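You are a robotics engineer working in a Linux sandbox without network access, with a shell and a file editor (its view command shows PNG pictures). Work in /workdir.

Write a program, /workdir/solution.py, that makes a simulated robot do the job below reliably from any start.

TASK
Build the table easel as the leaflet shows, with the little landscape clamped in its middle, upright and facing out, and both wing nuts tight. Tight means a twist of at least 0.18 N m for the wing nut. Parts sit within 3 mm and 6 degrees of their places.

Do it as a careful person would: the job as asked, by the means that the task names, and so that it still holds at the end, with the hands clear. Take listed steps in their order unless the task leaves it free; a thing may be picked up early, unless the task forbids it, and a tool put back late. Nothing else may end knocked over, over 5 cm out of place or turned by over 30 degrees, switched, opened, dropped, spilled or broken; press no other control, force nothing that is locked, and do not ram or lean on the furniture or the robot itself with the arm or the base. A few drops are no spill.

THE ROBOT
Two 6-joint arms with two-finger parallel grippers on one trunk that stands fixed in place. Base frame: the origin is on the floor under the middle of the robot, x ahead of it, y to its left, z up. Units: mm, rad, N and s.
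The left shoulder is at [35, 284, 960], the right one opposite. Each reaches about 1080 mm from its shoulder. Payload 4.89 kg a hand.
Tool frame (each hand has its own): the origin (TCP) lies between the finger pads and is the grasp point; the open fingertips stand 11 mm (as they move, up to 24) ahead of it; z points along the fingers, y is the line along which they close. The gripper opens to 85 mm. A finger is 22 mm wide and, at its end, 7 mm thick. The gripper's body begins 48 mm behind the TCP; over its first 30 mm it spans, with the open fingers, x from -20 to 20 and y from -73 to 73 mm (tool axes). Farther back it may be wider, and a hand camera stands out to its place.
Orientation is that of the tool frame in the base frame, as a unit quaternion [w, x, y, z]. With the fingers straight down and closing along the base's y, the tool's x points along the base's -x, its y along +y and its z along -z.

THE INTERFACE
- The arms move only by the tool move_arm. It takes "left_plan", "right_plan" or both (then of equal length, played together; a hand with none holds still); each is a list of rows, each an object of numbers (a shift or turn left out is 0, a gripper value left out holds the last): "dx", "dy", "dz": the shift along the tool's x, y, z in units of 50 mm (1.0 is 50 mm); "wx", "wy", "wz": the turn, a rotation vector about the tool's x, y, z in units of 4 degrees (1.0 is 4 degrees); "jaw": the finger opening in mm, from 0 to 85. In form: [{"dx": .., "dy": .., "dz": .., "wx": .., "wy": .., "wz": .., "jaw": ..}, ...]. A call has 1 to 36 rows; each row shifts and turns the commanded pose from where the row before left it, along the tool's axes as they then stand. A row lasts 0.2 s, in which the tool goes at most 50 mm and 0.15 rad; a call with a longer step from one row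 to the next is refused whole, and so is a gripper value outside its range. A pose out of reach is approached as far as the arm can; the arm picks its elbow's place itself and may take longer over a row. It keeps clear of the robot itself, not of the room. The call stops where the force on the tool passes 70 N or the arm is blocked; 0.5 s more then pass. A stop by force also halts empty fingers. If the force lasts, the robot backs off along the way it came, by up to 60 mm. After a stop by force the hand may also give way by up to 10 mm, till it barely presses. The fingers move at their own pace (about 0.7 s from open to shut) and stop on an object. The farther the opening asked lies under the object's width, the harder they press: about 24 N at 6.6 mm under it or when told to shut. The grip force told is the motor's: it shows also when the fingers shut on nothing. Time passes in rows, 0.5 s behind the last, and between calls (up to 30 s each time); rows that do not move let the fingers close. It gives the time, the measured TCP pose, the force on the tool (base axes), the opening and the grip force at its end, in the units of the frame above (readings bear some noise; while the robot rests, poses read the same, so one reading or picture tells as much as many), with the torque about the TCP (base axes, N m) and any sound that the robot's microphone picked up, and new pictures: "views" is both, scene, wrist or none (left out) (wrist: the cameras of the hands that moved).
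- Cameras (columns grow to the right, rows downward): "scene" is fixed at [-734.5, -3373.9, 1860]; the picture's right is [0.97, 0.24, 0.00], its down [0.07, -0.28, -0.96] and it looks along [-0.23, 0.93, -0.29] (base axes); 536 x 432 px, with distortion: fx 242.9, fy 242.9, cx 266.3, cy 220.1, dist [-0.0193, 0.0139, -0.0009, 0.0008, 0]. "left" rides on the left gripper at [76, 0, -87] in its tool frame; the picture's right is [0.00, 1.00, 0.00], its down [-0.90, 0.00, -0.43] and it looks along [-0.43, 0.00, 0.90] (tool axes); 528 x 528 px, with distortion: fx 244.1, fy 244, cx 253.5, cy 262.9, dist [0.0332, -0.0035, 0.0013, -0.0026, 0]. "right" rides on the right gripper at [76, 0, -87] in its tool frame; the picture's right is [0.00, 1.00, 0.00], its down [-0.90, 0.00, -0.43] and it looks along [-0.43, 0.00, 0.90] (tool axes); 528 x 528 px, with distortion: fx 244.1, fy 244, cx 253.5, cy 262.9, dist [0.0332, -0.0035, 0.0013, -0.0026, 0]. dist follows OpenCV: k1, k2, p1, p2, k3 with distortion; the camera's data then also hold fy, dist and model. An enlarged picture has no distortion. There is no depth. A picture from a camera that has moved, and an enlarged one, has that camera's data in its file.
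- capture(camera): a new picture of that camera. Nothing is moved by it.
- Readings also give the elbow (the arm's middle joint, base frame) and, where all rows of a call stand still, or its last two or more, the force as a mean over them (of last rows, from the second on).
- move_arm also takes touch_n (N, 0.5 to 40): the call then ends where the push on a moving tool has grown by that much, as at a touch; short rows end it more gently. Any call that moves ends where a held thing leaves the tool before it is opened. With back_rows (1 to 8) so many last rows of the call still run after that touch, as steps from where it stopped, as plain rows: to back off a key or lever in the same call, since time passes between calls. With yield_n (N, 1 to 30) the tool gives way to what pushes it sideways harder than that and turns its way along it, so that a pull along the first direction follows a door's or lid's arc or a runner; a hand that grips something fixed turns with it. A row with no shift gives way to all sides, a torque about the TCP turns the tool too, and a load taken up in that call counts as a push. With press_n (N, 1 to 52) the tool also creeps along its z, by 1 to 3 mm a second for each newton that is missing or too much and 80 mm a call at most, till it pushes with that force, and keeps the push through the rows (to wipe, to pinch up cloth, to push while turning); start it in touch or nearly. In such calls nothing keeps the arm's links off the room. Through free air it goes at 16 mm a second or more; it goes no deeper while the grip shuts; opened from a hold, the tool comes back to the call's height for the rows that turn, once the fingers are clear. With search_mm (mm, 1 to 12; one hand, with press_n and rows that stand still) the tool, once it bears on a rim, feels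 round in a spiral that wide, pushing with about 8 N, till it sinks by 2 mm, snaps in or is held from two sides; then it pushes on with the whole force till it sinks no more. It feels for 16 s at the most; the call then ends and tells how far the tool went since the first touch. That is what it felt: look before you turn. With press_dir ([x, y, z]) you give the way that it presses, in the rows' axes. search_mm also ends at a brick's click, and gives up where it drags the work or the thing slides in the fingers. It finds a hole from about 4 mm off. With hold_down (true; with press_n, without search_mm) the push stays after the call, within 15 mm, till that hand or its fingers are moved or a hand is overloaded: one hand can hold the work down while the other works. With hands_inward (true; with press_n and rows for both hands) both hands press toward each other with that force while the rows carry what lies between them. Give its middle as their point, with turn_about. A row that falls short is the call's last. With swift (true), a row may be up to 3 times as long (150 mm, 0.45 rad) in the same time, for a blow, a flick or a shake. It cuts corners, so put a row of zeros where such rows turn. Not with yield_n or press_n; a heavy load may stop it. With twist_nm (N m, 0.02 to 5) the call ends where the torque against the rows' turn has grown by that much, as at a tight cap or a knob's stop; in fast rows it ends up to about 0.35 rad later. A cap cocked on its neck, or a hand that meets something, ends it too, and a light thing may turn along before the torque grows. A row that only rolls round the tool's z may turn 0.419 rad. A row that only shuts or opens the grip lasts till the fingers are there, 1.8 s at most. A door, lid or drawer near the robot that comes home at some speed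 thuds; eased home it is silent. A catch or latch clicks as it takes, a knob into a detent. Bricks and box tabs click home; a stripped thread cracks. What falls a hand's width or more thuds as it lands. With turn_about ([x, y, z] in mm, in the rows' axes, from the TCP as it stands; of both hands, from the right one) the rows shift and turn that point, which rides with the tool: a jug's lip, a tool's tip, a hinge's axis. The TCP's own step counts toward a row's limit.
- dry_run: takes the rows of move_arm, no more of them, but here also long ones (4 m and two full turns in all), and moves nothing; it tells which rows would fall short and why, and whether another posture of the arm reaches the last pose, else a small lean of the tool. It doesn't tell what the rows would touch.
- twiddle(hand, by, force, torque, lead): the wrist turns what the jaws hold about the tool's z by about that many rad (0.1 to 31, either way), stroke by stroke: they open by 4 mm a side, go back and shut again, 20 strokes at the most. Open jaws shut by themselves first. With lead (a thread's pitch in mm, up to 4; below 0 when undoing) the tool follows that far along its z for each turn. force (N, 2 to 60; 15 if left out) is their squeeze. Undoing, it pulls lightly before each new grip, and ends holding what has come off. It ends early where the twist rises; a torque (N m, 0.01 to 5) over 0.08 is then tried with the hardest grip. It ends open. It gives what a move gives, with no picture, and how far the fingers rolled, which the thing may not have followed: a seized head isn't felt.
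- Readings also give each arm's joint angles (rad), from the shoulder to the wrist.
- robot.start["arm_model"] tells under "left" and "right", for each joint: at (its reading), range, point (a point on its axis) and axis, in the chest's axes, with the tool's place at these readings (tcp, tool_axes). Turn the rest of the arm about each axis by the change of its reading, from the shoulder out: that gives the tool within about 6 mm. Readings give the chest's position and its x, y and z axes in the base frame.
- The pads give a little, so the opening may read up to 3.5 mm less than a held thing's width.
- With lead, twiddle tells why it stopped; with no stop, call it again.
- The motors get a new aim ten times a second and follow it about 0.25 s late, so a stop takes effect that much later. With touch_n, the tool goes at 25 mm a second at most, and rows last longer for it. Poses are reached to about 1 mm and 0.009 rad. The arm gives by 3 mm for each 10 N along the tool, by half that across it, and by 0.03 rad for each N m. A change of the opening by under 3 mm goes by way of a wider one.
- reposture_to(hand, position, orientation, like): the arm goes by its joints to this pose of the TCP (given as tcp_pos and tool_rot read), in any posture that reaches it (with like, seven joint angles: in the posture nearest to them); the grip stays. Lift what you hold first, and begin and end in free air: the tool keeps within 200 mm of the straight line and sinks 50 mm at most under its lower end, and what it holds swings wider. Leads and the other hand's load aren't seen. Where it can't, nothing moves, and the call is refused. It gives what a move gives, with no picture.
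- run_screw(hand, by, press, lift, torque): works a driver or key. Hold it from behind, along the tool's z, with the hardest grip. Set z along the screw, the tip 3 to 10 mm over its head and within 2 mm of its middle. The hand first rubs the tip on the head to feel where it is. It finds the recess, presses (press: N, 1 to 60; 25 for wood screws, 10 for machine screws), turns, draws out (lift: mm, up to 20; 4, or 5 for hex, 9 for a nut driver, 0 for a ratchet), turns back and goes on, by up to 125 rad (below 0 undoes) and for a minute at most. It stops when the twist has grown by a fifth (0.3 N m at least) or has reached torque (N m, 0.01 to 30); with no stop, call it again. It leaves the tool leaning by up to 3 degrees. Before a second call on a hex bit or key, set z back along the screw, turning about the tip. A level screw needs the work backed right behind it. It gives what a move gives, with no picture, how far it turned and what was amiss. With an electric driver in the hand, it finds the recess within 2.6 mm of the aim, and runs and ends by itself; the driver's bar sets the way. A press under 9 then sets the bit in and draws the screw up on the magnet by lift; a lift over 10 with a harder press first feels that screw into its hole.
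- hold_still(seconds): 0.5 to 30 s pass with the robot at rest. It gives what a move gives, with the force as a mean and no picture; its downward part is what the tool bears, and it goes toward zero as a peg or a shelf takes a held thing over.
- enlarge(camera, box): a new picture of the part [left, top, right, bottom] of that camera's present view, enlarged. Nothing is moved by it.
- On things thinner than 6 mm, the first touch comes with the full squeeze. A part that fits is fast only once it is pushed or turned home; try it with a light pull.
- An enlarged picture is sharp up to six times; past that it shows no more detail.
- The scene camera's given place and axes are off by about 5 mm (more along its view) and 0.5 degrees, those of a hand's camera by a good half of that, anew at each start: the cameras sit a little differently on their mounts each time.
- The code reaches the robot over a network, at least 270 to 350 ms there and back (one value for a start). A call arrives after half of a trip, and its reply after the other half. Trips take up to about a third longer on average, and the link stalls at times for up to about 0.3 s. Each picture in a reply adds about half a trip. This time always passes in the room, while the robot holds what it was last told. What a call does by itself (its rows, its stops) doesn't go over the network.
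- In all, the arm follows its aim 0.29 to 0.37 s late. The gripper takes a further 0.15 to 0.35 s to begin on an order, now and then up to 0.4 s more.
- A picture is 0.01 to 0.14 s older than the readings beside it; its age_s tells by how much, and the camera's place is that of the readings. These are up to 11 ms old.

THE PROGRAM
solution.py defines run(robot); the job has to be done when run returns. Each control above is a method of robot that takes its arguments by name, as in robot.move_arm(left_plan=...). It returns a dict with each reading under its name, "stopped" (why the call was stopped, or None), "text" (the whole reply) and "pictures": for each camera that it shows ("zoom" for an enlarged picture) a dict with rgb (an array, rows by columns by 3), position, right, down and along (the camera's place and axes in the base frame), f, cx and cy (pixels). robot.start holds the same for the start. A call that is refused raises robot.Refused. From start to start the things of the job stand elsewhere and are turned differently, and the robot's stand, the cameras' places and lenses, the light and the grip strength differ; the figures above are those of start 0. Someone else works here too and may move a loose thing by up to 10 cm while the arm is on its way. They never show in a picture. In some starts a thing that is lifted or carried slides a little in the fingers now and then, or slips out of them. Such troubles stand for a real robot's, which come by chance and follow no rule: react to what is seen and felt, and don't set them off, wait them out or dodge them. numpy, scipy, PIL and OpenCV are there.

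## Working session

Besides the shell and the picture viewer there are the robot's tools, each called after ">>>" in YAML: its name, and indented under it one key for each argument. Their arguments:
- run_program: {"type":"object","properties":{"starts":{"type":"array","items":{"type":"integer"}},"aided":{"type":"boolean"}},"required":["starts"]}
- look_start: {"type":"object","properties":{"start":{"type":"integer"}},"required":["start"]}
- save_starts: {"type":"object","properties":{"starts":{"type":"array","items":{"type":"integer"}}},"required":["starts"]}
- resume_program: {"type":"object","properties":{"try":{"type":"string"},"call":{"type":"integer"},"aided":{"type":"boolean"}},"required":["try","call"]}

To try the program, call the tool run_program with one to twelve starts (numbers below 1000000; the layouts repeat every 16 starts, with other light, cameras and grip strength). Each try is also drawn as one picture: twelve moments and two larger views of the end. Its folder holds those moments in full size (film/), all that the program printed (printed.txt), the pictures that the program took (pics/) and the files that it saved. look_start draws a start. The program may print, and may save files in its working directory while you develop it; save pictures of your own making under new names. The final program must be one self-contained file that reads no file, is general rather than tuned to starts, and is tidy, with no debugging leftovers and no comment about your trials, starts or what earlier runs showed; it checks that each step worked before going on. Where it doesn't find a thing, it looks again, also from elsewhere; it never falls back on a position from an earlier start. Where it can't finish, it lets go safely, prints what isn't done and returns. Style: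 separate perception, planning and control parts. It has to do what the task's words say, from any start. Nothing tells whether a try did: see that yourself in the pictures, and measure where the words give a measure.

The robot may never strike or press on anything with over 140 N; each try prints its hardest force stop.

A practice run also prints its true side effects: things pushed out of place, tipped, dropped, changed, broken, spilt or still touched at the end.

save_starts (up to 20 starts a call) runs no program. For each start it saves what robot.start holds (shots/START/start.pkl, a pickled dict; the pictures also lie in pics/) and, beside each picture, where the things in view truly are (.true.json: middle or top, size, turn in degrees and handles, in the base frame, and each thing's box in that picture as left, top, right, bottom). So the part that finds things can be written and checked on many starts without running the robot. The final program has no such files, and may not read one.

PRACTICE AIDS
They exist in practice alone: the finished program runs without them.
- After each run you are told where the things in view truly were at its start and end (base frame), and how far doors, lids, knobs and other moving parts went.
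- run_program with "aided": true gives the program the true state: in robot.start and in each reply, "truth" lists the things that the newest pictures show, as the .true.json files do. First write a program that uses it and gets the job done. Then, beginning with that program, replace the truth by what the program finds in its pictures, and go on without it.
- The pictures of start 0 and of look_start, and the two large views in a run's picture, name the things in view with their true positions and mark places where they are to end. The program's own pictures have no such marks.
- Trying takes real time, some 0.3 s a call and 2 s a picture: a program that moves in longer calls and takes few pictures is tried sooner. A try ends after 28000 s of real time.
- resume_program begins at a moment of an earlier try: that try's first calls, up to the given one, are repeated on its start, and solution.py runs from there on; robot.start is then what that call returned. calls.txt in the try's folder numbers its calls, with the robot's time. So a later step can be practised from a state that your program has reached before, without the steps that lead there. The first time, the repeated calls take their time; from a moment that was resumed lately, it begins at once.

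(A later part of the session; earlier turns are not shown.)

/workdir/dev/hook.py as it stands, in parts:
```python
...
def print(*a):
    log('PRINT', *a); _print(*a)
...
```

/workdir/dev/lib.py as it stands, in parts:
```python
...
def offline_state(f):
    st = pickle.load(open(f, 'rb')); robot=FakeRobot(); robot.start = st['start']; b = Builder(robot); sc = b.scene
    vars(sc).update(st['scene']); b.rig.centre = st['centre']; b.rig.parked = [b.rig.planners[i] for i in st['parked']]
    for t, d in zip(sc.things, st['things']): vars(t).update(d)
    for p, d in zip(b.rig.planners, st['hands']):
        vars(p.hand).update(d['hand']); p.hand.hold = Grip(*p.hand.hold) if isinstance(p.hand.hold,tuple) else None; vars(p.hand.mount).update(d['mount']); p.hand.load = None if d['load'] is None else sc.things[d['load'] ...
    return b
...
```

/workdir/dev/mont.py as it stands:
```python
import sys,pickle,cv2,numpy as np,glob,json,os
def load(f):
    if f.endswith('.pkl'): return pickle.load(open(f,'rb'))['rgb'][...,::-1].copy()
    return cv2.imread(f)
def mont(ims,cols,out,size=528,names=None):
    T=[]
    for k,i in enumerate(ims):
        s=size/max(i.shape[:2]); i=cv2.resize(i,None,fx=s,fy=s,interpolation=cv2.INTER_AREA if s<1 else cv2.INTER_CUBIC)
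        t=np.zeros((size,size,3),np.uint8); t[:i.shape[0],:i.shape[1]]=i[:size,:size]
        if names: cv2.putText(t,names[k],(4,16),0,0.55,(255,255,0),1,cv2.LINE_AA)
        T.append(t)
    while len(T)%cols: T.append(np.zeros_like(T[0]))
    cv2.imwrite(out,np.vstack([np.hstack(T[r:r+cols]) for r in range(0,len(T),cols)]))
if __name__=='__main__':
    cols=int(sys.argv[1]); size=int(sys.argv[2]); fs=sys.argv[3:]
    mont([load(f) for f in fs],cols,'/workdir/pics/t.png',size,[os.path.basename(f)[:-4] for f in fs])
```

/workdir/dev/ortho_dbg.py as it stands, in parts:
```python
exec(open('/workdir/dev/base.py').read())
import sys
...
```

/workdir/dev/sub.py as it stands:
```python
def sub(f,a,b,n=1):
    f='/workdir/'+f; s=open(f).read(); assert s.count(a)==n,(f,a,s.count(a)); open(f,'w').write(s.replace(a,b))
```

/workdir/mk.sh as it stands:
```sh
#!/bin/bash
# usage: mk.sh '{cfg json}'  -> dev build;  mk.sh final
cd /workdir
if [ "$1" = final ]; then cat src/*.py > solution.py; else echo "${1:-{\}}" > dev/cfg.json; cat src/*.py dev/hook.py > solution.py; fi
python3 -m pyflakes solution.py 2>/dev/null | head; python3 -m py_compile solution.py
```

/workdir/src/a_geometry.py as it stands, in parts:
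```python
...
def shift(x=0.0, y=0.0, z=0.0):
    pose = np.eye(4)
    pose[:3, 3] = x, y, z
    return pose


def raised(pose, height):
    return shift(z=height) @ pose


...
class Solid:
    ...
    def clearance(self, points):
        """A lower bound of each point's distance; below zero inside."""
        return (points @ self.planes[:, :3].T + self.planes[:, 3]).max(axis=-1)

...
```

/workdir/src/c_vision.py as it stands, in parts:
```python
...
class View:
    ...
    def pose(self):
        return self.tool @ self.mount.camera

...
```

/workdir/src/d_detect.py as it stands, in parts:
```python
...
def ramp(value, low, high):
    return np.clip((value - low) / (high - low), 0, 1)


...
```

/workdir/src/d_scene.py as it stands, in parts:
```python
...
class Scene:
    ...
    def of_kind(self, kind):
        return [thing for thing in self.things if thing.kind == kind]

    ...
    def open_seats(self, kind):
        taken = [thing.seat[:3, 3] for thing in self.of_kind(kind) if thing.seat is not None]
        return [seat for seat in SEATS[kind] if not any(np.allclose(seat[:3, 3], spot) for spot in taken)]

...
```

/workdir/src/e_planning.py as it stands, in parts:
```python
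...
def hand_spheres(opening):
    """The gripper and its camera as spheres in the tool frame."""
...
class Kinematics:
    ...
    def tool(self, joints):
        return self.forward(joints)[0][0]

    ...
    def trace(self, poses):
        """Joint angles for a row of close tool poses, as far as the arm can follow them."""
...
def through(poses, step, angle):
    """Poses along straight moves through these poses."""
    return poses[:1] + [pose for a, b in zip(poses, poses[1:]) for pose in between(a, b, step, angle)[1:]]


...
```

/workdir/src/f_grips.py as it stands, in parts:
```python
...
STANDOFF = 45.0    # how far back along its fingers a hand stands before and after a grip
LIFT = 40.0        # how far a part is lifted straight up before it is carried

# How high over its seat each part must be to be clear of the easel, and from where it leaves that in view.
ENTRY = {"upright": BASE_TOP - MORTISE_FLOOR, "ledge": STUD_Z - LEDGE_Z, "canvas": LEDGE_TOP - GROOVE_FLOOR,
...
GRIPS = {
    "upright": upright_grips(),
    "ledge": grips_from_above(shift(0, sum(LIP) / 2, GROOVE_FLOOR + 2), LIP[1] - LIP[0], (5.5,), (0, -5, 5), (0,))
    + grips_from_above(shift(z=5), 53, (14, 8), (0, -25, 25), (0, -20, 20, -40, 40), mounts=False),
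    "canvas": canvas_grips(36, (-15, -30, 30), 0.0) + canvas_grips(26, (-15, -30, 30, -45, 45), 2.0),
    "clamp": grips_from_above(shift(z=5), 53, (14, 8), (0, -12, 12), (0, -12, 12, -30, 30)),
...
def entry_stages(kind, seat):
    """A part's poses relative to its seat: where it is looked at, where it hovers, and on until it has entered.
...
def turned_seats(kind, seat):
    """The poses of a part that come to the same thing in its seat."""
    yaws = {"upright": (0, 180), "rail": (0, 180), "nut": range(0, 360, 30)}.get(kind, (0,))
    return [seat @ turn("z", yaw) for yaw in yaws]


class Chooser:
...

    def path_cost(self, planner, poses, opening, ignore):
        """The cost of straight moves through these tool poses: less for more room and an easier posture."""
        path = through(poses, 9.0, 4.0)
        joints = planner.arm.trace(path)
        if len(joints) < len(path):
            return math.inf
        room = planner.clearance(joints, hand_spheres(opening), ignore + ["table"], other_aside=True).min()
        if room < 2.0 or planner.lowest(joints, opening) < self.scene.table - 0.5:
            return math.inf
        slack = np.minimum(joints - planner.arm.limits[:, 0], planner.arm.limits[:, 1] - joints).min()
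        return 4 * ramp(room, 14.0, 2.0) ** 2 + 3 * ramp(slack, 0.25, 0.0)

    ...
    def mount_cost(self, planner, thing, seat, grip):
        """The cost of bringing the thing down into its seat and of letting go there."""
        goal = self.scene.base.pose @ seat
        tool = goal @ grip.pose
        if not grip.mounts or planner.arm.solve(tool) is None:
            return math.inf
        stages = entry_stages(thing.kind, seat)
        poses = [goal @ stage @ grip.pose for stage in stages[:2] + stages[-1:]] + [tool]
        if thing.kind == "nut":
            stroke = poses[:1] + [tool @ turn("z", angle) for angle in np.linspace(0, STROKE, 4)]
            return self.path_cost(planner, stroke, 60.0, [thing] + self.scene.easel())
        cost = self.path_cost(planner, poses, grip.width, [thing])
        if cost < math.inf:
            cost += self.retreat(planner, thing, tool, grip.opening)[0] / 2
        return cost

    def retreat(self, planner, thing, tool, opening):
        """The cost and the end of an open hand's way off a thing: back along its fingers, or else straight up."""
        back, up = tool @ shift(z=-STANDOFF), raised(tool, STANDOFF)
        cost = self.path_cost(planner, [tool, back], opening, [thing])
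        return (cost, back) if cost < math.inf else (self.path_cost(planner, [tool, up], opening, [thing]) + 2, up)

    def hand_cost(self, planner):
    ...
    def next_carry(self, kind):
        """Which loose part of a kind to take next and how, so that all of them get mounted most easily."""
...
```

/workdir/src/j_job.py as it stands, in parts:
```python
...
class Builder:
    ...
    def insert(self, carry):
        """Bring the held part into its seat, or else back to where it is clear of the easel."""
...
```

```bash
cd /workdir; export OMP_NUM_THREADS=1; cat > dev/r2.py <<'EOF'
from lib import *
for run in ('040_start104','040_start110'):
    fs=sorted(glob.glob(f'/workdir/runs/{run}/state_*.pkl'),key=lambda f:int(f.split('_')[-1][:-4]))
    for f,kind in zip(fs,['upright','upright','ledge','canvas','clamp','rail','nut','nut']):
        b=offline_state(f); sc=b.scene; ch=b.chooser
        th=[t for t in sc.of_kind(kind) if t.seat is None][0]
        R=[]
        for seat0 in sc.open_seats(kind):
          for seat in turned_seats(kind,seat0):
            for pl in b.rig.planners:
              for grip in GRIPS[kind]:
                if not grip.mounts: continue
                goal=sc.base.pose@seat; tool=goal@grip.pose; stages=entry_stages(kind,seat)
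                poses=[goal@s@grip.pose for s in stages[:2]+stages[-1:]]+[tool]
                path=through(poses,9,4); j=pl.arm.trace(path)
                if len(j)<len(path): continue
                room=pl.clearance(j,hand_spheres(grip.width),[th,'table'],other_aside=True)
                rr=[]
                for end in (tool@shift(z=-STANDOFF),raised(tool,STANDOFF)):
                    p2=through([tool,end],9,4); j2=pl.arm.trace(p2)
                    rr.append(pl.clearance(j2,hand_spheres(grip.opening),[th,'table'],other_aside=True).min() if len(j2)==len(p2) else -99)
                R.append((round(min(room.min(),max(rr)),1),round(grip.cost,1)))
        print(run,kind,len(R),sorted(set(R),reverse=True)[:14])
EOF
cd dev; python3 r2.py | sed 's/np.float64//g'; cat ../src/g_control.py
```

```text
040_start104 upright 86 [((93.1), 5.7), ((93.1), 4.9), ((81.6), 5.7), ((81.6), 4.9), ((72.9), 5.1), ((72.9), 4.3), ((49.2), 4.3), ((48.9), 4.9), ((48.6), 5.7), ((48.6), 5.1), ((48.0), 5.7), ((48.0), 5.1), ((44.6), 4.9), ((44.0), 4.3)]
040_start104 upright 54 [((39.4), 5.7), ((38.7), 5.1), ((38.7), 4.9), ((38.7), 4.3), ((38.3), 5.7), ((38.3), 4.9), ((37.9), 5.1), ((37.3), 4.7), ((37.2), 4.3), ((36.3), 3.9), ((36.0), 4.1), ((36.0), 3.3), ((36.0), 1.4), ((36.0), 0.6)]
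040_start104 ledge 6 [((3.9), 0.0), ((1.8), 0.0), ((-1.0), 0.3), ((-1.1), 0.3)]
040_start104 canvas 118 [((11.1), 2.0), ((11.0), 2.0), ((9.7), 4.6), ((9.6), 4.6), ((5.5), 3.3), ((5.4), 3.3), ((2.1), 1.3), ((1.9), 1.3), ((1.6), 0.0), ((1.1), 0.0), ((0.7), 4.6), ((-0.3), 2.6), ((-0.4), 2.6), ((-0.8), 4.6)]
040_start104 clamp 60 [((4.5), 2.4), ((4.5), 1.8), ((4.5), 1.4), ((4.5), 0.8), ((4.5), 0.6), ((4.5), 0.0), ((4.4), 2.4), ((4.4), 1.8), ((4.4), 1.6), ((4.4), 1.0), ((3.5), 3.9), ((3.5), 3.3), ((3.4), 3.9), ((3.4), 3.3)]
040_start104 rail 120 [((28.2), 0.8), ((28.2), 0.0), ((27.6), 2.0), ((27.6), 1.2), ((27.5), 4.1), ((27.5), 3.3), ((27.4), 4.1), ((27.4), 3.3), ((26.5), 2.0), ((26.5), 1.2), ((26.0), 2.8), ((26.0), 2.0), ((24.9), 1.6), ((24.9), 0.8)]
040_start104 nut 92 [((1.4), 0.6), ((1.4), 0.0), ((1.3), 0.6), ((1.3), 0.0)]
040_start104 nut 48 [((1.4), 0.6), ((1.4), 0.0), ((1.3), 0.6), ((1.3), 0.0)]
040_start110 upright 68 [((84.9), 5.7), ((84.9), 4.9), ((81.7), 5.1), ((81.7), 4.3), ((80.8), 4.7), ((80.8), 3.9), ((77.7), 4.1), ((77.7), 3.3), ((66.9), 3.0), ((66.9), 2.2), ((66.4), 2.5), ((66.4), 1.7), ((58.9), 5.1), ((58.6), 5.7)]
040_start110 upright 32 [((42.4), 5.0), ((41.2), 4.2), ((40.9), 2.5), ((40.8), 4.1), ((40.4), 3.3), ((40.4), 1.7), ((39.4), 5.7), ((38.7), 4.9), ((38.5), 4.3), ((38.2), 5.1), ((37.2), 4.7), ((37.2), 3.0), ((36.9), 1.4), ((36.2), 3.9)]
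040_start110 ledge 6 [((2.3), 0.0), ((2.1), 0.0), ((-0.8), 0.3), ((-1.1), 0.3)]
040_start110 canvas 132 [((11.0), 2.0), ((10.9), 2.0), ((9.7), 4.6), ((9.5), 4.6), ((6.1), 3.3), ((4.7), 3.3), ((2.0), 1.3), ((1.9), 1.3), ((1.8), 0.0), ((1.0), 0.0), ((0.8), 4.6), ((0.2), 4.6), ((-0.0), 3.2), ((-0.3), 2.6)]
040_start110 clamp 68 [((5.7), 1.4), ((5.7), 0.8), ((5.7), 0.6), ((5.7), 0.0), ((5.6), 2.4), ((5.6), 1.8), ((5.6), 1.6), ((5.6), 1.0), ((4.3), 3.9), ((4.3), 3.3), ((4.0), 2.4), ((4.0), 1.8), ((2.5), 3.9), ((2.5), 3.3)]
040_start110 rail 136 [((28.1), 0.8), ((28.1), 0.0), ((27.4), 4.1), ((27.4), 3.3), ((27.4), 2.0), ((27.4), 1.2), ((27.0), 4.1), ((27.0), 3.3), ((26.7), 2.0), ((26.7), 1.2), ((25.9), 2.8), ((25.9), 2.0), ((25.6), 2.8), ((25.6), 2.0)]
040_start110 nut 92 [((1.7), 0.6), ((1.7), 0.0)]
040_start110 nut 44 [((1.7), 0.6), ((1.7), 0.0)]


# ======================================================================================
# Control, part 1: one hand's moves, grip and camera.
# ======================================================================================

class Trouble(Exception):
    """A step did not work out."""


class NoWay(Trouble):
    """An arm has no clear way to where it is wanted."""


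class Slipped(Trouble):
    """A part has slipped out of the fingers."""


class Askew(Trouble):
    """A part is no longer held as it was gripped."""


class Hand:
    """One arm with its gripper and camera, and its latest readings."""

    def __init__(self, robot, side):
        self.robot, self.side = robot, side
        start = robot.start
        model = start["arm_model"][side]
        self.arm = Kinematics(model, np.array(start["chest position"]))
        self.take_readings(start)
        self.aim, self.doubt = self.tool, 0.0
        self.mount = Mount(pose_from_axes(model["tool_axes"], self.tool[:3, 3]), start["pictures"][side])
        self.calibrated = False
        self.load = self.hold = None    # the part in the hand, and the grip on it as it now is

    @property
    def held(self):
        """The load's pose in the tool frame."""
        return inv(self.hold.pose)

    def take_readings(self, reply):
        def reading(name):
            return np.array(reply[f"{self.side}_{name}"], float)

        w, x, y, z = reading("tool_rot")
        self.tool = shift(*reading("tcp_pos"))
        self.tool[:3, :3] = Rotation.from_quat([x, y, z, w]).as_matrix()
        self.joints = np.delete(reading("joint angles"), 2)
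        self.opening = float(reading("finger_gap"))
        self.force = reading("mean force" if f"{self.side}_mean force" in reply else "ft_force")
        self.torque = reading("ft_torque")
        self.stopped = reply["stopped"]

    def follow(self, poses, jaw=None, **options):
        """Take the tool through the poses, one row each. Returns whether it got to the end."""
        for start in range(0, len(poses), 36):
            path = [self.aim] + poses[start:start + 36]
            steps = np.array([pose_twist(inv(a) @ b) for a, b in zip(path, path[1:])])
            rows = [dict(zip(("dx", "dy", "dz", "wx", "wy", "wz"), row))
                    for row in (steps / np.repeat([50, 4 * DEG], 3)).round(6).tolist()]
            if jaw is not None and start == 0:
                rows[0]["jaw"] = float(jaw)
            self.take_readings(self.robot.move_arm(**{f"{self.side}_plan": rows}, **options))
            self.update_aim(path, np.abs(steps[:, :3]).sum() + 200 * np.abs(steps[:, 3:]).sum())
            if self.load:
                self.check_hold()
            if self.stopped:
                return False
        return True

    def check_hold(self):
        if self.opening < 1.5 or self.stopped_by("left the tool"):
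            raise Slipped(f"the {self.load.kind} slipped out of the fingers")
        if abs(self.opening - self.hold.width) > 4.0:
            self.hold = self.hold._replace(width=self.opening, mounts=False)
            raise Askew(f"the {self.load.kind} turned in the fingers")

    def update_aim(self, path, length):
        """Keep track of the commanded pose. Each move lands a little off it, so weigh the readings in."""
        if not self.stopped and gap_between(path[-1], self.tool)[0] > 7 + 0.4 * np.linalg.norm(self.force):
            self.stopped = "short of its aim"
        if self.stopped and self.stopped_by("as was asked"):
            fine = [pose for a, b in zip(path, path[1:]) for pose in between(a, b, 0.25, 0.1)]
            self.aim = min(fine, key=lambda pose: np.dot(gap_between(pose, self.tool), (1, 2)))
            self.doubt += 0.5
        elif self.stopped:
            self.aim, self.doubt = self.tool, 4.0
        elif length > 1e-3:
            self.aim = path[-1]
            self.doubt += 0.03 + (length / 200) ** 2
            if np.linalg.norm(self.force) < 3.0:
                gain = self.doubt / (self.doubt + 1)
                self.aim = self.aim @ twist_pose(gain * pose_twist(inv(self.aim) @ self.tool))
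                self.doubt = gain

    def stopped_by(self, words):
        return words in (self.stopped or "")

    def line(self, goal, step=30.0, angle=6.0, **options):
        """A straight move, by at most a step (mm) and an angle (degrees) in each row."""
        return self.follow(between(self.aim, goal, step, angle)[1:], **options)

    def travel(self, joints, step):
        """Follow a route of joint angles, starting and ending softly."""
        poses = self.arm.forward(joints)[0]
        steps = np.array([gap_between(a, b) for a, b in zip(poses, poses[1:])]) / (step, step / 6)
        rows = np.r_[0, np.cumsum(steps.max(axis=1) + 1e-6)]
        count = math.ceil(rows[-1]) + 2
        pace = np.minimum(1.0, np.minimum(np.arange(count) + 1, count - np.arange(count)) / 2.0)
        marks = np.cumsum(pace) / pace.sum() * rows[-1]
        even = np.stack([np.interp(marks, rows, angles) for angles in joints.T], axis=1)
        return self.follow(list(self.arm.forward(even)[0]))

    def feel(self, goal, force, step):
        """Move straight toward the goal until the push grows by the force. Returns how far it is still off."""
        way = unit(goal[:3, 3] - self.tool[:3, 3])
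        self.line(goal, step, touch_n=force)
        return float((goal[:3, 3] - self.tool[:3, 3]) @ way)

    def grip(self, opening):
        self.follow([self.aim], jaw=opening)
        return self.opening

    def rest(self, seconds=0.6):
        """Stand still and take the mean force."""
        self.take_readings(self.robot.hold_still(seconds=seconds))
        return self.force

    def picture(self):
        return self.view(self.robot.capture(camera=self.side)["pictures"][self.side])

    def close_up(self, points, border=8.0):
        """An enlarged picture that holds these points (base frame), with a border (mm) around them."""
        local = apply(inv(self.tool @ self.mount.camera), points)
        pixels = project(self.mount.lens, local)
        size = np.array(self.mount.lens["rgb"].shape[1::-1]) - 1.0
        border *= self.mount.lens["f"] / max(np.median(local[:, 2]), 50.0)
        low, high = np.clip(pixels.min(axis=0) - border, 0, size), np.clip(pixels.max(axis=0) + border, 0, size)
        half = np.clip((high - low).max(), size.min() / 5, size.min()) / 2
        middle = np.clip((low + high) / 2, half, size - half)
        box = np.rint(np.r_[middle - half, middle + half]).astype(int).tolist()
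        return self.view(self.robot.enlarge(camera=self.side, box=box)["pictures"]["zoom"])

    def view(self, picture):
        """A picture as a view. It also tells where the tool has come to rest."""
        view = View(picture, self.mount, self.opening)
        self.tool = view.tool
        return view


class Rig:
    """Both arms in the scene. One works at a time, while the other is parked."""

    def __init__(self, robot):
        hands = [Hand(robot, side) for side in ("left", "right")]
        self.centre = np.mean([hand.tool[:3, 3] for hand in hands], axis=0)
        nearest = min(np.linalg.norm((self.centre - hand.arm.foot)[:2]) for hand in hands)
        self.scene = Scene(self.centre[2] - 25, nearest + 330)
        self.planners = [Planner(hand, other, self.scene) for hand, other in (hands, hands[::-1])]
        self.parked = []

    def surveyor(self):
        """The planner of the arm that is nearer to the work."""
        return min(self.planners, key=lambda planner: np.linalg.norm(planner.arm.foot - self.centre))

    def park(self, planner):
        if planner not in self.parked:
            self.follow_route(planner, planner.arm.tool(planner.PARKED))
            self.parked.append(planner)

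    def go(self, planner, goal, jaw=None):
        """Take a hand to a tool pose through free air, and set its fingers to an opening there."""
        self.park(next(other for other in self.planners if other is not planner))
        self.parked = [other for other in self.parked if other is not planner]
        self.follow_route(planner, goal, jaw)

    def follow_route(self, planner, goal, jaw=None):
        hand = planner.hand
        route = planner.route(goal, jaw)
        if route is None:
            raise NoWay(f"the {hand.side} arm finds no clear way")
        if not hand.travel(route, 28.0 if hand.load else 36.0):
            trouble = NoWay(f"the {hand.side} arm was {hand.stopped}")
            planner.bumps = np.vstack([planner.bumps, hand.joints])
            reached = np.argmin([planner.travel(joints) for joints in route])
            hand.travel(np.vstack([hand.joints, route[reached::-1][:20]]), 20.0)
            raise trouble
        if jaw and abs(jaw - hand.opening) > 1.0:
            hand.grip(jaw)
```

```bash
cd /workdir/dev; export OMP_NUM_THREADS=1; cat > /tmp/ed.py <<'EOF'
import sys; sys.path.insert(0,'/workdir/dev')
from sub import sub
sub('src/f_grips.py', '''LIFT = 40.0        # how far a part is lifted straight up before it is carried
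''', '''LIFT = 40.0        # how far a part is lifted straight up before it is carried
SNUG = -1.0        # clearances are understated near edges; at need, this much will do beside the easel's own parts
''')
sub('src/f_grips.py', '''(5.5,), (0, -5, 5), (0,))''', '''(5.5,), (0,), (0,))''')
sub('src/f_grips.py', '''    def path_cost(self, planner, poses, opening, ignore):''', '''    def path_cost(self, planner, poses, opening, ignore, least=2.0):''')
sub('src/f_grips.py', '''        if room < 2.0 or planner''', '''        if room < least or planner''')
sub('src/f_grips.py', '''        return 4 * ramp(room, 14.0, 2.0) ** 2 + 3''', '''        return 4 * ramp(room, 14.0, 2.0) ** 2 + 5 * max(2.0 - room, 0.0) + 3''')
sub('src/f_grips.py', '''        cost = self.path_cost(planner, poses, grip.width, [thing])
''', '''        cost = self.path_cost(planner, poses, grip.width, [thing], SNUG)
''')
sub('src/f_grips.py', '''        back, up = tool @ shift(z=-STANDOFF), raised(tool, STANDOFF)
        cost = self.path_cost(planner, [tool, back], opening, [thing])
        return (cost, back) if cost < math.inf else (self.path_cost(planner, [tool, up], opening, [thing]) + 2, up)
''', '''        ends = (0.0, tool @ shift(z=-STANDOFF)), (4.0, raised(tool, STANDOFF))
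        return min(((cost + self.path_cost(planner, [tool, end], opening, [thing], SNUG), end) for cost, end in ends),
                   key=first)
''')
EOF
python3 /tmp/ed.py; cd ..; grep -nE 'PRINT|DROPPING|truth land|next_carry' runs/043_start142/log.txt | cut -c1-180; cat src/c_vision.py
```

```text
34:< next_carry cpu 1 upright right cost 1.5 slant 45 open 36 
73:< next_carry cpu 1 upright left cost 7.1 slant 25 open 36 RELAY [ 182.8 -450.   726.1]
96:PRINT the upright slipped out of the fingers
188:PRINT the upright is lost
211:< next_carry cpu 1 upright right cost 7.0 slant 25 open 36 RELAY [ 177.3 -370.8  726.1]
231:< next_carry cpu 0 upright right cost 2.8 slant 35 open 36 
270:< next_carry cpu 1 ledge right cost 10.8 slant 20 open 67 RELAY [ 279.6 -701.5  719.1]
291:< next_carry cpu 0 ledge right cost 7.7 slant 0 open 12.099999999999998 
332:< next_carry cpu 0 canvas right cost 2.3 slant 0 open 32.0 
345:DROPPING at row 13
349:PRINT the canvas slipped out of the fingers
357:PRINT [[572.0, -680.0, 744.0], -90.0, 102, [720.0, 768.0]]
359:PRINT calls 191 cpu 59 real 418


# ======================================================================================
# Perception, part 1: pictures, and fitting a shape's edges to them.
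# ======================================================================================

def fingertip_reach(opening):
    """How far the fingertips stand ahead of the TCP; they swing forward as they shut."""
    swing = math.asin(opening / 114.3 - 0.087)
    return 11.0 + 53.5 * (math.cos(swing) - math.cos(41 * DEG))


def gripper_shape(opening):
    """What of the gripper can come between its own camera and the work, in the tool frame."""
    shape = Shape()
    tip, pad = fingertip_reach(opening), opening / 2
    shape.solid(box_corners((-20, 20), (-36, 36), (-100, -54)))
    for side in (-1, 1):
        shape.solid(np.vstack([box_corners((-11, 11), (side * pad, side * (pad + 7)), (tip,)),
                               box_corners((-11, 11), (side * pad, side * (pad + 14)), (tip - 8, tip - 38))]))
        shape.solid(np.vstack([box_corners((-19, 19), (side * pad, side * (pad + 30)), (tip - 36,)),
                               box_corners((-19, 19), (side * 6, side * 72), (-80,))]))
    return shape


class Mount:
    """Where a hand's camera sits: as the robot gives it, and the correction found for it."""

    def __init__(self, tool, picture):
        self.given = inv(tool) @ self.given_pose(picture)
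        self.correction = np.eye(4)
        self.lens = picture
        self.table_colour = None

    @staticmethod
    def given_pose(picture):
        return pose_from_axes([picture["right"], picture["down"], picture["along"]], picture["position"])

    @property
    def camera(self):
        return self.given @ self.correction


def project(lens, local):
    """Pixels of points given in the camera's frame."""
    depth = np.maximum(local[..., 2], 1.0)
    x, y = local[..., 0] / depth, local[..., 1] / depth
    if "dist" in lens:
        k1, k2, p1, p2, k3 = lens["dist"]
        r2 = np.minimum(x * x + y * y, 4.0)
        gain = 1 + r2 * (k1 + r2 * (k2 + r2 * k3))
        x, y = (x * gain + 2 * p1 * x * y + p2 * (r2 + 2 * x * x),
                y * gain + p1 * (r2 + 2 * y * y) + 2 * p2 * x * y)
    return np.stack([lens["f"] * x + lens["cx"], lens.get("fy", lens["f"]) * y + lens["cy"]], axis=-1)


def sample(image, pixels):
    pixels = pixels.astype(np.float32)
    return cv2.remap(image, pixels[..., 0], pixels[..., 1], cv2.INTER_LINEAR, borderMode=cv2.BORDER_REPLICATE)


class View:
    """A hand camera's picture, with its place and its colour gradients."""

    def __init__(self, picture, mount, opening):
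        self.lens, self.mount = picture, mount
        self.tool = Mount.given_pose(picture) @ inv(mount.given)
        self.gripper = gripper_shape(opening)
        self.lab = cv2.cvtColor(np.asarray(picture["rgb"], np.float32) / 255, cv2.COLOR_RGB2LAB)
        smooth = cv2.GaussianBlur(self.lab, (0, 0), 0.8)
        self.gx = cv2.Sobel(smooth, cv2.CV_32F, 1, 0, scale=1 / 8)
        self.gy = cv2.Sobel(smooth, cv2.CV_32F, 0, 1, scale=1 / 8)

    @property
    def pose(self):
        return self.tool @ self.mount.camera

    @property
    def eye(self):
        return self.pose[:3, 3]

    def chroma(self):
        logs = np.log(cv2.GaussianBlur(np.float32(self.lens["rgb"]), (0, 0), 0.6) + 8)
        return logs[..., ::2] - logs[..., 1:2]

    def clear(self):
        """A mask of the pixels that the gripper leaves free."""
        mask = np.pad(1 - self.covered([(self.gripper, self.tool)])[1:-1, 1:-1], 1)
        return cv2.erode(mask, np.ones((7, 7)))

    def covered(self, blockers):
        """A mask of the pixels that show these (shape, pose) pairs."""
        mask = np.zeros(self.lab.shape[:2], np.float32)
        for shape, pose in blockers:
            for solid in shape.solids:
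                corners = np.clip(self.pixels(apply(pose, solid.corners)), -2e4, 2e4)
                cv2.fillConvexPoly(mask, cv2.convexHull(np.rint(corners).astype(np.int32)), 1)
        return mask

    def pixels(self, points):
        return project(self.lens, apply(inv(self.pose), points))

    def shows(self, points, blockers=()):
        """Which points lie in the picture, clear of the gripper and of the (shape, pose) blockers."""
        local = apply(inv(self.pose), points)
        pixels = project(self.lens, local)
        height, width = self.lab.shape[:2]
        seen = (local[:, 2] > 20) & (pixels > 4).all(axis=1) & (pixels < (width - 5, height - 5)).all(axis=1)
        for shape, pose, margin in [(self.gripper, self.tool, 1.0)] + [(s, p, -0.3) for s, p in blockers]:
            back = inv(pose)
            seen[seen] = ~shape.hides(apply(back, points[seen]), apply(back, self.eye), margin)
        return seen


class Edges:
    """A shape's visible edge points in one view, and how edge-like the picture is across each."""

    CONTRAST = 1.5
    BEVEL = 0.3    # mm by which an edge may seem to lie off, however close the view

    def __init__(self, shape, pose, view, blockers=()):
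        self.view = view
        points, tangents, weights = shape.outline(apply(inv(pose), view.eye))
        seen = view.shows(apply(pose, points), blockers)
        points, tangents, weights = points[seen], tangents[seen], weights[seen]
        pixels = view.pixels(apply(pose, points))
        along = view.pixels(apply(pose, points + 0.1 * tangents)) - pixels
        self.points, self.pixels = points, pixels
        self.normals = unit(along)[:, ::-1] * (1, -1)
        self.weights = weights * self.distinct(tangents)
        steps = [view.pixels(apply(pose, points + 0.1 * axis)) - pixels for axis in np.eye(3)]
        self.pull = np.stack([(step * self.normals).sum(axis=1) / 0.1 for step in steps], axis=1)
        self.slopes = np.c_[self.pull, np.cross(points, self.pull)]
        scale = np.median(np.linalg.norm(self.pull, axis=1)) if len(points) else 0.0
        self.slack = max(1.0, self.BEVEL * scale)
        self.trust = 1 / (1 + 4 * (self.BEVEL * scale) ** 2)

    def distinct(self, tangents):
        """Less weight for edges that nearly fall together in the picture, as they blur each other."""
        weights = np.ones(len(self.points))
        if len(weights) > 1:
            a, b = cKDTree(self.pixels).query_pairs(9, output_type="ndarray").T
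            across = np.abs(((self.pixels[a] - self.pixels[b]) * self.normals[a]).sum(axis=1))
            apart = np.linalg.norm(np.cross(self.points[a] - self.points[b], tangents[a]), axis=1)
            close = (np.abs((self.normals[a] * self.normals[b]).sum(axis=1)) > 0.95) & (across < 3) & (apart > 1.2)
            weights[a[close]] = weights[b[close]] = 0.3
        return weights

    def strength(self, reach):
        """Gradient across the edge, less that along it, from -reach to reach pixels off each point."""
        offsets = np.arange(-reach, reach + 1)
        spots = self.pixels[:, None] + offsets[:, None] * self.normals[:, None]
        tangent = (self.normals[:, ::-1] * (1, -1))[:, None]
        gx, gy = (sum(sample(g, spots + k * tangent) for k in (-1.5, 0, 1.5)) / 3
                  for g in (self.view.gx, self.view.gy))
        nx, ny = self.normals[:, 0, None, None], self.normals[:, 1, None, None]
        across = np.linalg.norm(gx * nx + gy * ny, axis=2)
        return np.maximum(across - np.linalg.norm(gy * nx - gx * ny, axis=2), 0)

    def peaks(self, reach):
        """Offsets (pixels) and scores (0 to 1) of the sharp edges across each point."""
        strength = self.strength(reach + 3)
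        far_before, before, middle, after, far_after = (
            strength[:, 3 + k:strength.shape[1] - 3 + k] for k in (-3, -1, 0, 1, 3))
        height = np.maximum(middle - 0.8 * np.minimum(far_before, far_after), 0)
        scores = np.where((middle >= before) & (middle > after), height / (height + self.CONTRAST), 0)
        fine = 0.5 * (before - after) / np.minimum(before + after - 2 * middle, -1e-6)
        return np.arange(-reach, reach + 1) + np.clip(fine, -0.5, 0.5), scores

    def match(self, spread):
        """For each point the offset of the likeliest edge within about the spread, and its score."""
        spread *= self.slack
        offsets, scores = self.peaks(math.ceil(2 * spread))
        best = (scores * np.exp(-0.5 * (offsets / spread) ** 2)).argmax(axis=1)
        rows = np.arange(len(best))
        return offsets[rows, best], scores[rows, best]

    def hits(self):
        """For each point, from 0 to 1, how surely it lies on an edge."""
        offsets, scores = self.match(1.5)
        return np.clip(scores / 0.3, 0, 1) * (np.abs(offsets) < 1.8 * self.slack)


def visible_edges(shape, pose, views, blockers):
    edges = [Edges(shape, pose, view, blockers) for view in views]
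    return [e for e in edges if len(e.points)]


def search_pose(shape, pose, views, freedom, blockers):
    """Coarse step: of many poses drawn from the freedom, the one with most edges under the outline."""
    random = np.random.default_rng(0)
    tables = []
    for edges in visible_edges(shape, pose, views, blockers):
        slopes = edges.slopes @ freedom
        spread = np.linalg.norm(slopes, axis=1)
        reach = int(np.clip(3 * np.percentile(spread, 80), 4, 120))
        tables.append((slopes, edges.peaks(reach)[1], edges.weights, reach, np.median(spread)))
    best = np.zeros((1, freedom.shape[1]))
    for scatter in (1.2, 0.4, 0.15):
        draws = np.repeat(best, 2400 // len(best), axis=0)
        draws = np.vstack([best, draws + scatter * random.normal(size=draws.shape)])
        total = np.zeros(len(draws))
        for slopes, scores, weights, reach, spread in tables:
            width = max(1.0, 0.15 * scatter * spread)
            bump = -0.3 * (np.arange(-math.ceil(2 * width), math.ceil(2 * width) + 1) / width) ** 2
            wide = np.maximum(ndimage.grey_dilation(scores, structure=0.5 * bump[None]), 0)
            columns = np.clip(np.rint(draws @ slopes.T).astype(int) + reach, 0, 2 * reach)
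            total += wide[np.arange(len(wide)), columns] @ weights
        total *= 1 - 0.006 * (draws ** 2).sum(axis=1)
        best = draws[np.argsort(-total)[:24]]
    return best[0]


def robust_weights(offsets, scores, edges, spread):
    return edges.trust * edges.weights * scores ** 2 / (1 + (2 * offsets / spread / edges.slack) ** 2) ** 2


def fit_pose(shape, guess, views, freedom, blockers=(), search=True):
    """The pose near the guess at which the shape's edges lie on those of the pictures.

    The columns of freedom are the twists (in the shape's frame) by which the guess may be off.
    """
    amount = search_pose(shape, guess, views, freedom, blockers) if search else np.zeros(freedom.shape[1])
    for spread in (4.0, 3.0, 2.0, 1.5, 1.2):
        matrix, vector = np.eye(len(amount)), -amount
        for edges in visible_edges(shape, guess @ twist_pose(freedom @ amount), views, blockers):
            offsets, scores = edges.match(spread)
            slopes = edges.slopes @ freedom
            weighted = slopes.T * robust_weights(offsets, scores, edges, spread)
            matrix, vector = matrix + weighted @ slopes, vector + weighted @ offsets
        amount = amount + np.linalg.solve(matrix, vector)
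    return guess @ twist_pose(freedom @ amount)


def share_found(outlines, credit=0.0):
    """The share of these Edges that lies on edges of the pictures, in the direction where it is least.

    Credit counts as so many points found, for a thing that is trusted to be there while it is hidden.
    """
    total, found = (2 + credit) * np.eye(2), credit * np.eye(2)
    for edges in outlines:
        total = total + (edges.normals.T * edges.weights) @ edges.normals
        found = found + (edges.normals.T * edges.weights * edges.hits()) @ edges.normals
    return np.linalg.eigvals(np.linalg.solve(total, found)).real.min()


def agreement(shape, pose, views, blockers=(), credit=0.0):
    return share_found(visible_edges(shape, pose, views, blockers), credit)


def evidence(shape, pose, views, blockers=()):
    """The edge points that the views bear out, less those that they do not: this tells rival poses apart."""
    return sum(edges.weights @ (edges.hits() - 0.6) for edges in visible_edges(shape, pose, views, blockers))


def freedom_in(frame, shifts, turns):
    """Freedom for fit_pose: shifts (mm) and turns (degrees) along the axes of a frame on the shape."""
    axes, origin = frame[:3, :3].T, frame[:3, 3]
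    columns = [np.r_[axis, 0, 0, 0] * size for axis, size in zip(axes, shifts) if size]
    columns += [np.r_[np.cross(origin, axis), axis] * size * DEG for axis, size in zip(axes, turns) if size]
    return np.array(columns).T
```

```bash
cd /workdir; cat src/d_detect.py; cat dev/smoke.py | head -40
```

```text
# ======================================================================================
# Perception, part 2: finding things on the table, and calibrating a camera on them.
# ======================================================================================

def ramp(value, low, high):
    return np.clip((value - low) / (high - low), 0, 1)


def hues(view):
    """How much redder and how much bluer than the table each pixel is, as logarithms."""
    return cv2.split(view.chroma - view.mount.table_colour)


def brassy(view):
    red, blue = hues(view)
    return ramp(blue + 1.5 * np.maximum(red - 0.05, 0), -0.15, -0.5) * ramp(red, -0.3, -0.2)


def papery(view):
    red, blue = hues(view)
    return ramp(blue - red, 0.18, 0.32) * ramp(red, -0.45, -0.35) * ramp(view.lab[..., 0], 25, 40)


def painted(view):
    """The blues and greens of the landscape, which neither wood nor bare canvas has."""
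    return ramp(hues(view)[0], -0.3, -0.42)


def vivid(view):
    """Colours far from the line on which those of paper and of all woods lie."""
    red, blue = hues(view)
    along = np.clip(0.6 * red - 0.8 * blue, -0.35, 0.25)
    return ramp(np.hypot(red - 0.6 * along, blue + 0.8 * along), 0.15, 0.3)


class Ground:
    """A square grid over the table, onto which pictures are laid at a chosen height."""

    def __init__(self, centre, radius, cell=2.5):
        self.cell = cell
        steps = np.arange(-radius, radius, cell)
        self.xy = np.stack(np.meshgrid(steps, steps), axis=-1) + centre[:2]

    def level(self, z):
        return np.dstack([self.xy, np.full(self.xy.shape[:2], z)])

    def laid(self, view, z, image):
        """An image of the view as it falls on the level z, and how well each cell is seen."""
        local = apply(inv(view.pose), self.level(z))
        pixels = project(view.lens, local)
        steepness = np.maximum(view.eye[2] - z, 0) / np.linalg.norm(local, axis=2)
        return sample(image, pixels), sample(view.clear, pixels) * (local[..., 2] > 20) * steepness ** 3

    def fused(self, views, z, images, blockers=()):
        """The mean of the views' images on a level, leaving out what the blockers hide."""
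        total, weights = 0.0, 0.03
        for view, image in zip(views, images):
            values, weight = self.laid(view, z, image)
            weight = weight * (1 - self.laid(view, z, view.covered(blockers))[0])
            total, weights = total + weight * values, weights + weight
        return np.float32(total / weights)

    def edge_field(self, views, z):
        """How edge-like the views find each cell on a level: a complex number at twice the edge's angle."""
        total, weights = 0.0, 0.1
        for view in views:
            lab, weight = self.laid(view, z, view.lab)
            slope = cv2.Sobel(lab, cv2.CV_32F, 1, 0, scale=1 / 8) + 1j * cv2.Sobel(lab, cv2.CV_32F, 0, 1, scale=1 / 8)
            field = -(slope ** 2).sum(axis=2)
            total, weights = total + weight * field / (np.abs(field) + 9.0), weights + weight
        return ndimage.gaussian_filter(np.complex64(total / weights), 0.6)

    def mean_under(self, image, offsets, yaw):
        """For each cell, the image's mean over these offsets (mm) from it, turned by the yaw."""
        cells = np.rint(apply(turn("z", yaw), offsets)[:, :2] / self.cell).astype(int)
        pad, size = np.abs(cells).max(), len(image)
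        padded, total = np.pad(image, pad), np.zeros_like(image)
        for column, row in cells + pad:
            total += padded[row:row + size, column:column + size]
        return total / len(cells)

    def best_places(self, score_at, yaws, z, count):
        """The poses at the highest local maxima of a score over cells and yaws."""
        best, best_yaw = np.zeros(self.xy.shape[:2], np.float32), np.zeros(self.xy.shape[:2])
        for yaw in yaws:
            score = score_at(yaw)
            best_yaw[score > best] = yaw
            best = np.maximum(best, score)
        tops = np.argwhere((best >= ndimage.maximum_filter(best, round(60 / self.cell))) & (best > 0))
        tops = [tuple(top) for top in tops[np.argsort(-best[tuple(tops.T)])[:count]]]
        return [shift(*self.xy[top], z) @ turn("z", best_yaw[top]) for top in tops]


def table_height(views, centre):
    """The level on which two views agree best."""
    ground = Ground(centre, 350, 3.0)
    levels = np.arange(450.0, min(view.eye[2] for view in views) - 200, 4.0)
    scores = []
    for z in levels:
        (a, seen_a), (b, seen_b) = (ground.laid(view, z, view.lab) for view in views)
        a, b = (np.tanh((lab - cv2.GaussianBlur(lab, (0, 0), 2.0)) / 1.5) for lab in (a, b))
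        both = cv2.erode(np.float32(np.minimum(seen_a, seen_b) > 0.2), np.ones((9, 9)))[..., None]
        scores.append((a * b * both).sum() / math.sqrt((a * a * both).sum() * (b * b * both).sum() + 1e5))
    return levels[np.argmax(scores)]


def outline_places(shape, rest, yaws, views, ground, table, count):
    """Places on the table where the top edges of a shape, resting so, lie on edges of the views."""
    points, tangents = apply(rest, shape.points), shape.tangents @ rest[:3, :3].T
    top = points[:, 2].max()
    sides = []
    for axis in (0, 1):
        edge = points[(points[:, 2] > top - 3.0) & (np.abs(tangents[:, axis]) > 0.9)]
        edge = edge[np.unique(np.rint(edge[:, :2] / np.roll((7.0, 2.0), axis)), axis=0, return_index=True)[1]]
        sides += [(1 - 2 * axis, edge[side * edge[:, 1 - axis] > 0]) for side in (-1, 1)]
    field = ground.edge_field(views, table + top)

    def score_at(yaw):
        along = np.float32((field * np.complex64(np.exp(-2j * yaw * DEG))).real)
        return math.prod(ground.mean_under(np.maximum(sign * along, 0), edge, yaw) + 0.02 for sign, edge in sides)

    return ground.best_places(score_at, yaws, table, count)


def patch_places(image, inside, outsides, yaws, ground, table, count):
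    """Places on the table where an image is high on the inside points and low on each group outside."""
    def score_at(yaw):
        around = [ground.mean_under(image, points, yaw) for points in outsides]
        return ground.mean_under(image, inside, yaw) - np.max(around, axis=0) - 0.05

    return ground.best_places(score_at, yaws, table, count)


def nut_places(views, ground, table, count, blockers):
    image = ground.fused(views, table + 9, map(brassy, views), blockers)
    inside = np.vstack([circle((0, 0, 0), 5, 8), box_corners((-15, -12, -9, 9, 12, 15), (0,), (0,))])
    outsides = [box_corners((-4, 0, 4), (-10.5, 10.5), (0,)), circle((0, 0, 0), 28, 12)]
    return patch_places(image, inside, outsides, range(0, 180, 15), ground, table, count)


def leaflet_places(views, ground, table, count, blockers):
    """Places where paper begins along a line that has the robot before it."""
    image = ground.fused(views, table, map(papery, views), blockers)
    along = np.linspace(-200, 200, 21)
    front = box_corners(along, (-106,), (0,))
    outsides = [np.vstack([front[::2], box_corners((-240, -222, 222, 240), (-90, -80), (0,))]), front]
    inside = box_corners(along, (-88, -62), (0,))
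    x, y = ground.xy.mean(axis=(0, 1))
    return patch_places(image, inside, outsides, math.atan2(y, x) / DEG + np.arange(-180, 0, 3), ground, table, count)


def table_colour(views, centre, table):
    """The commonest chroma on the table around a point."""
    laid = [Ground(centre, 200, 5.0).laid(view, table, view.chroma) for view in views]
    return np.median(np.vstack([chroma[weight > 0.05] for chroma, weight in laid]), axis=0)


def vivid_patches(views, ground, table, blockers):
    """Points of the table that large things of vivid colours stand on or hide: other people's things."""
    coloured = np.uint8(ground.fused(views, table + 20, map(vivid, views), blockers) > 0.4)
    labels, count = ndimage.label(cv2.dilate(coloured, np.ones((round(28 / ground.cell),) * 2)))
    mask = np.zeros_like(coloured)
    for label in range(1, count + 1):
        cells = np.argwhere((labels == label) & (coloured > 0))[:, ::-1]
        if len(cells) * ground.cell ** 2 > 2500:
            cv2.fillConvexPoly(mask, cv2.convexHull(np.int32(cells)), 1)
    return ground.xy[mask > 0]


def colour_share(test, pose, points, views, blockers):
    """How much of a colour the views show at these points of a thing, or None if they hardly show them."""
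    total = weights = 0.0
    for view in views:
        spots = apply(pose, points)
        pixels = view.pixels(spots[view.shows(spots, blockers)])
        if len(pixels) > 2:
            breadth = np.linalg.svd(pixels - pixels.mean(axis=0), compute_uv=False).min()
            total, weights = total + breadth * sample(test(view), pixels[None]).mean(), weights + breadth
    return total / weights if weights > 0.02 * np.linalg.norm(np.ptp(points, axis=0)) else None


def calibrate(mount, shape, pose, views, freedom, blockers=()):
    """Correct a camera's mount so that all its views show the shape at one pose. Returns that pose."""
    spread = np.r_[np.full(3, 4.0), np.full(3, 0.3 * DEG)]
    loose = freedom_in(np.eye(4), (5, 5, 5), (0.4, 0.4, 0.8))
    seen_at = [fit_pose(shape, pose, [view], loose, blockers) for view in views]
    size = 6 + freedom.shape[1]
    for reach in (2.0, 3.0, 2.5, 2.0, 1.5):
        matrix, vector = np.eye(size), np.r_[-pose_twist(mount.correction) / spread, np.zeros(size - 6)]
        for view, own in zip(views, seen_at):
            for edges in visible_edges(shape, own, [view], blockers):
                offsets, scores = edges.match(reach)
                found = edges.pixels + offsets[:, None] * edges.normals
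                misses = ((found - view.pixels(apply(pose, edges.points))) * edges.normals).sum(axis=1)
                local = inv(view.pose) @ pose
                pull = edges.pull @ local[:3, :3].T
                slopes = np.c_[-np.c_[pull, np.cross(apply(local, edges.points), pull)] * spread,
                               edges.slopes @ freedom]
                weighted = slopes.T * robust_weights(offsets, scores, edges, reach) * 0.12
                matrix, vector = matrix + weighted @ slopes, vector + weighted @ misses
        step = np.linalg.solve(matrix, vector)
        mount.correction = mount.correction @ twist_pose(step[:6] * spread)
        pose = pose @ twist_pose(freedom @ step[6:])
        seen_at = [pose] * len(views)
    return pose
# kinematic stub: catches plain errors in the first calls
import pickle, runpy, os, numpy as np
from scipy.spatial.transform import Rotation as R
os.makedirs('/tmp/smoke', exist_ok=True); os.chdir('/tmp/smoke')
class Robot:
    class Refused(Exception): pass
    def __init__(s): s.start = pickle.load(open('/workdir/shots/0/start.pkl', 'rb')); s.n = 0
    def __getattr__(s, name):
        def f(**k):
            s.n += 1
            if s.n > 3: raise s.Refused('stub')
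            return dict(s.start, stopped=None, text='')
        return f
runpy.run_path('/workdir/solution.py')['run'](Robot())
```

View /workdir/runs/043_start142/film.png

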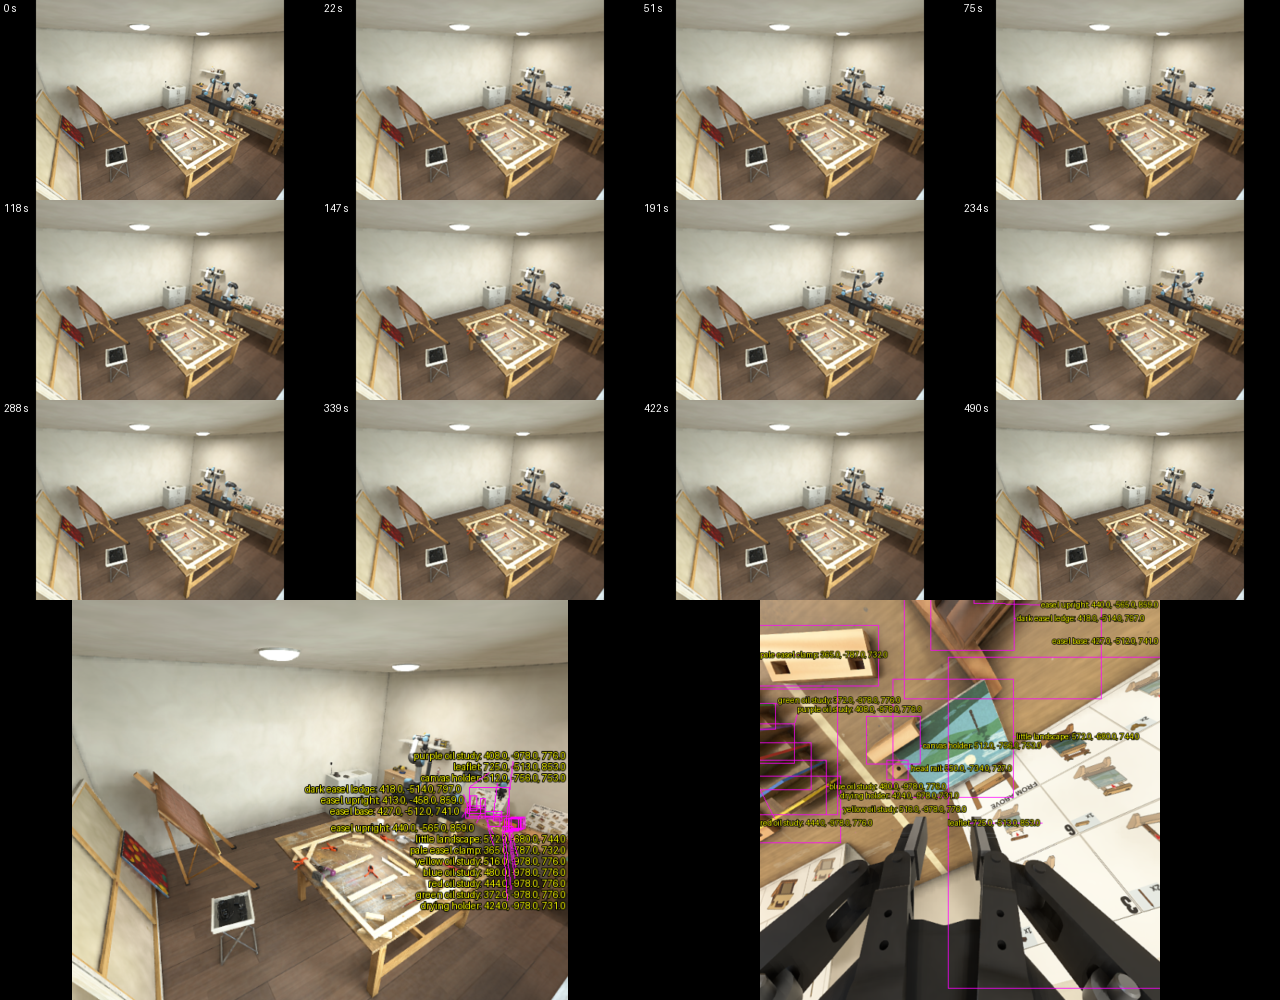

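```bash
cd /workdir; export OMP_NUM_THREADS=1; cat > dev/r3.py <<'EOF'
from lib import *
for run in ('043_start134','043_start143'):
    fs=sorted(glob.glob(f'/workdir/runs/{run}/state_*.pkl'),key=lambda f:int(f.split('_')[-1][:-4]))
    b=offline_state(fs[2]); t,c=b.chooser.next_carry('ledge'); print(run,c.cost,c.planner.hand.side,c.seat is None)
EOF
(cd dev; python3 r3.py); ./mk.sh final; python3 dev/smoke.py
```

```text
043_start134 7.033597144194056 left False
043_start143 12.25065489454936 right True
the left arm was short of its aim
stub
Not done: upright not mounted; upright not mounted; ledge not mounted; canvas not mounted; clamp not mounted; rail not mounted; nut not mounted; nut not mounted
```

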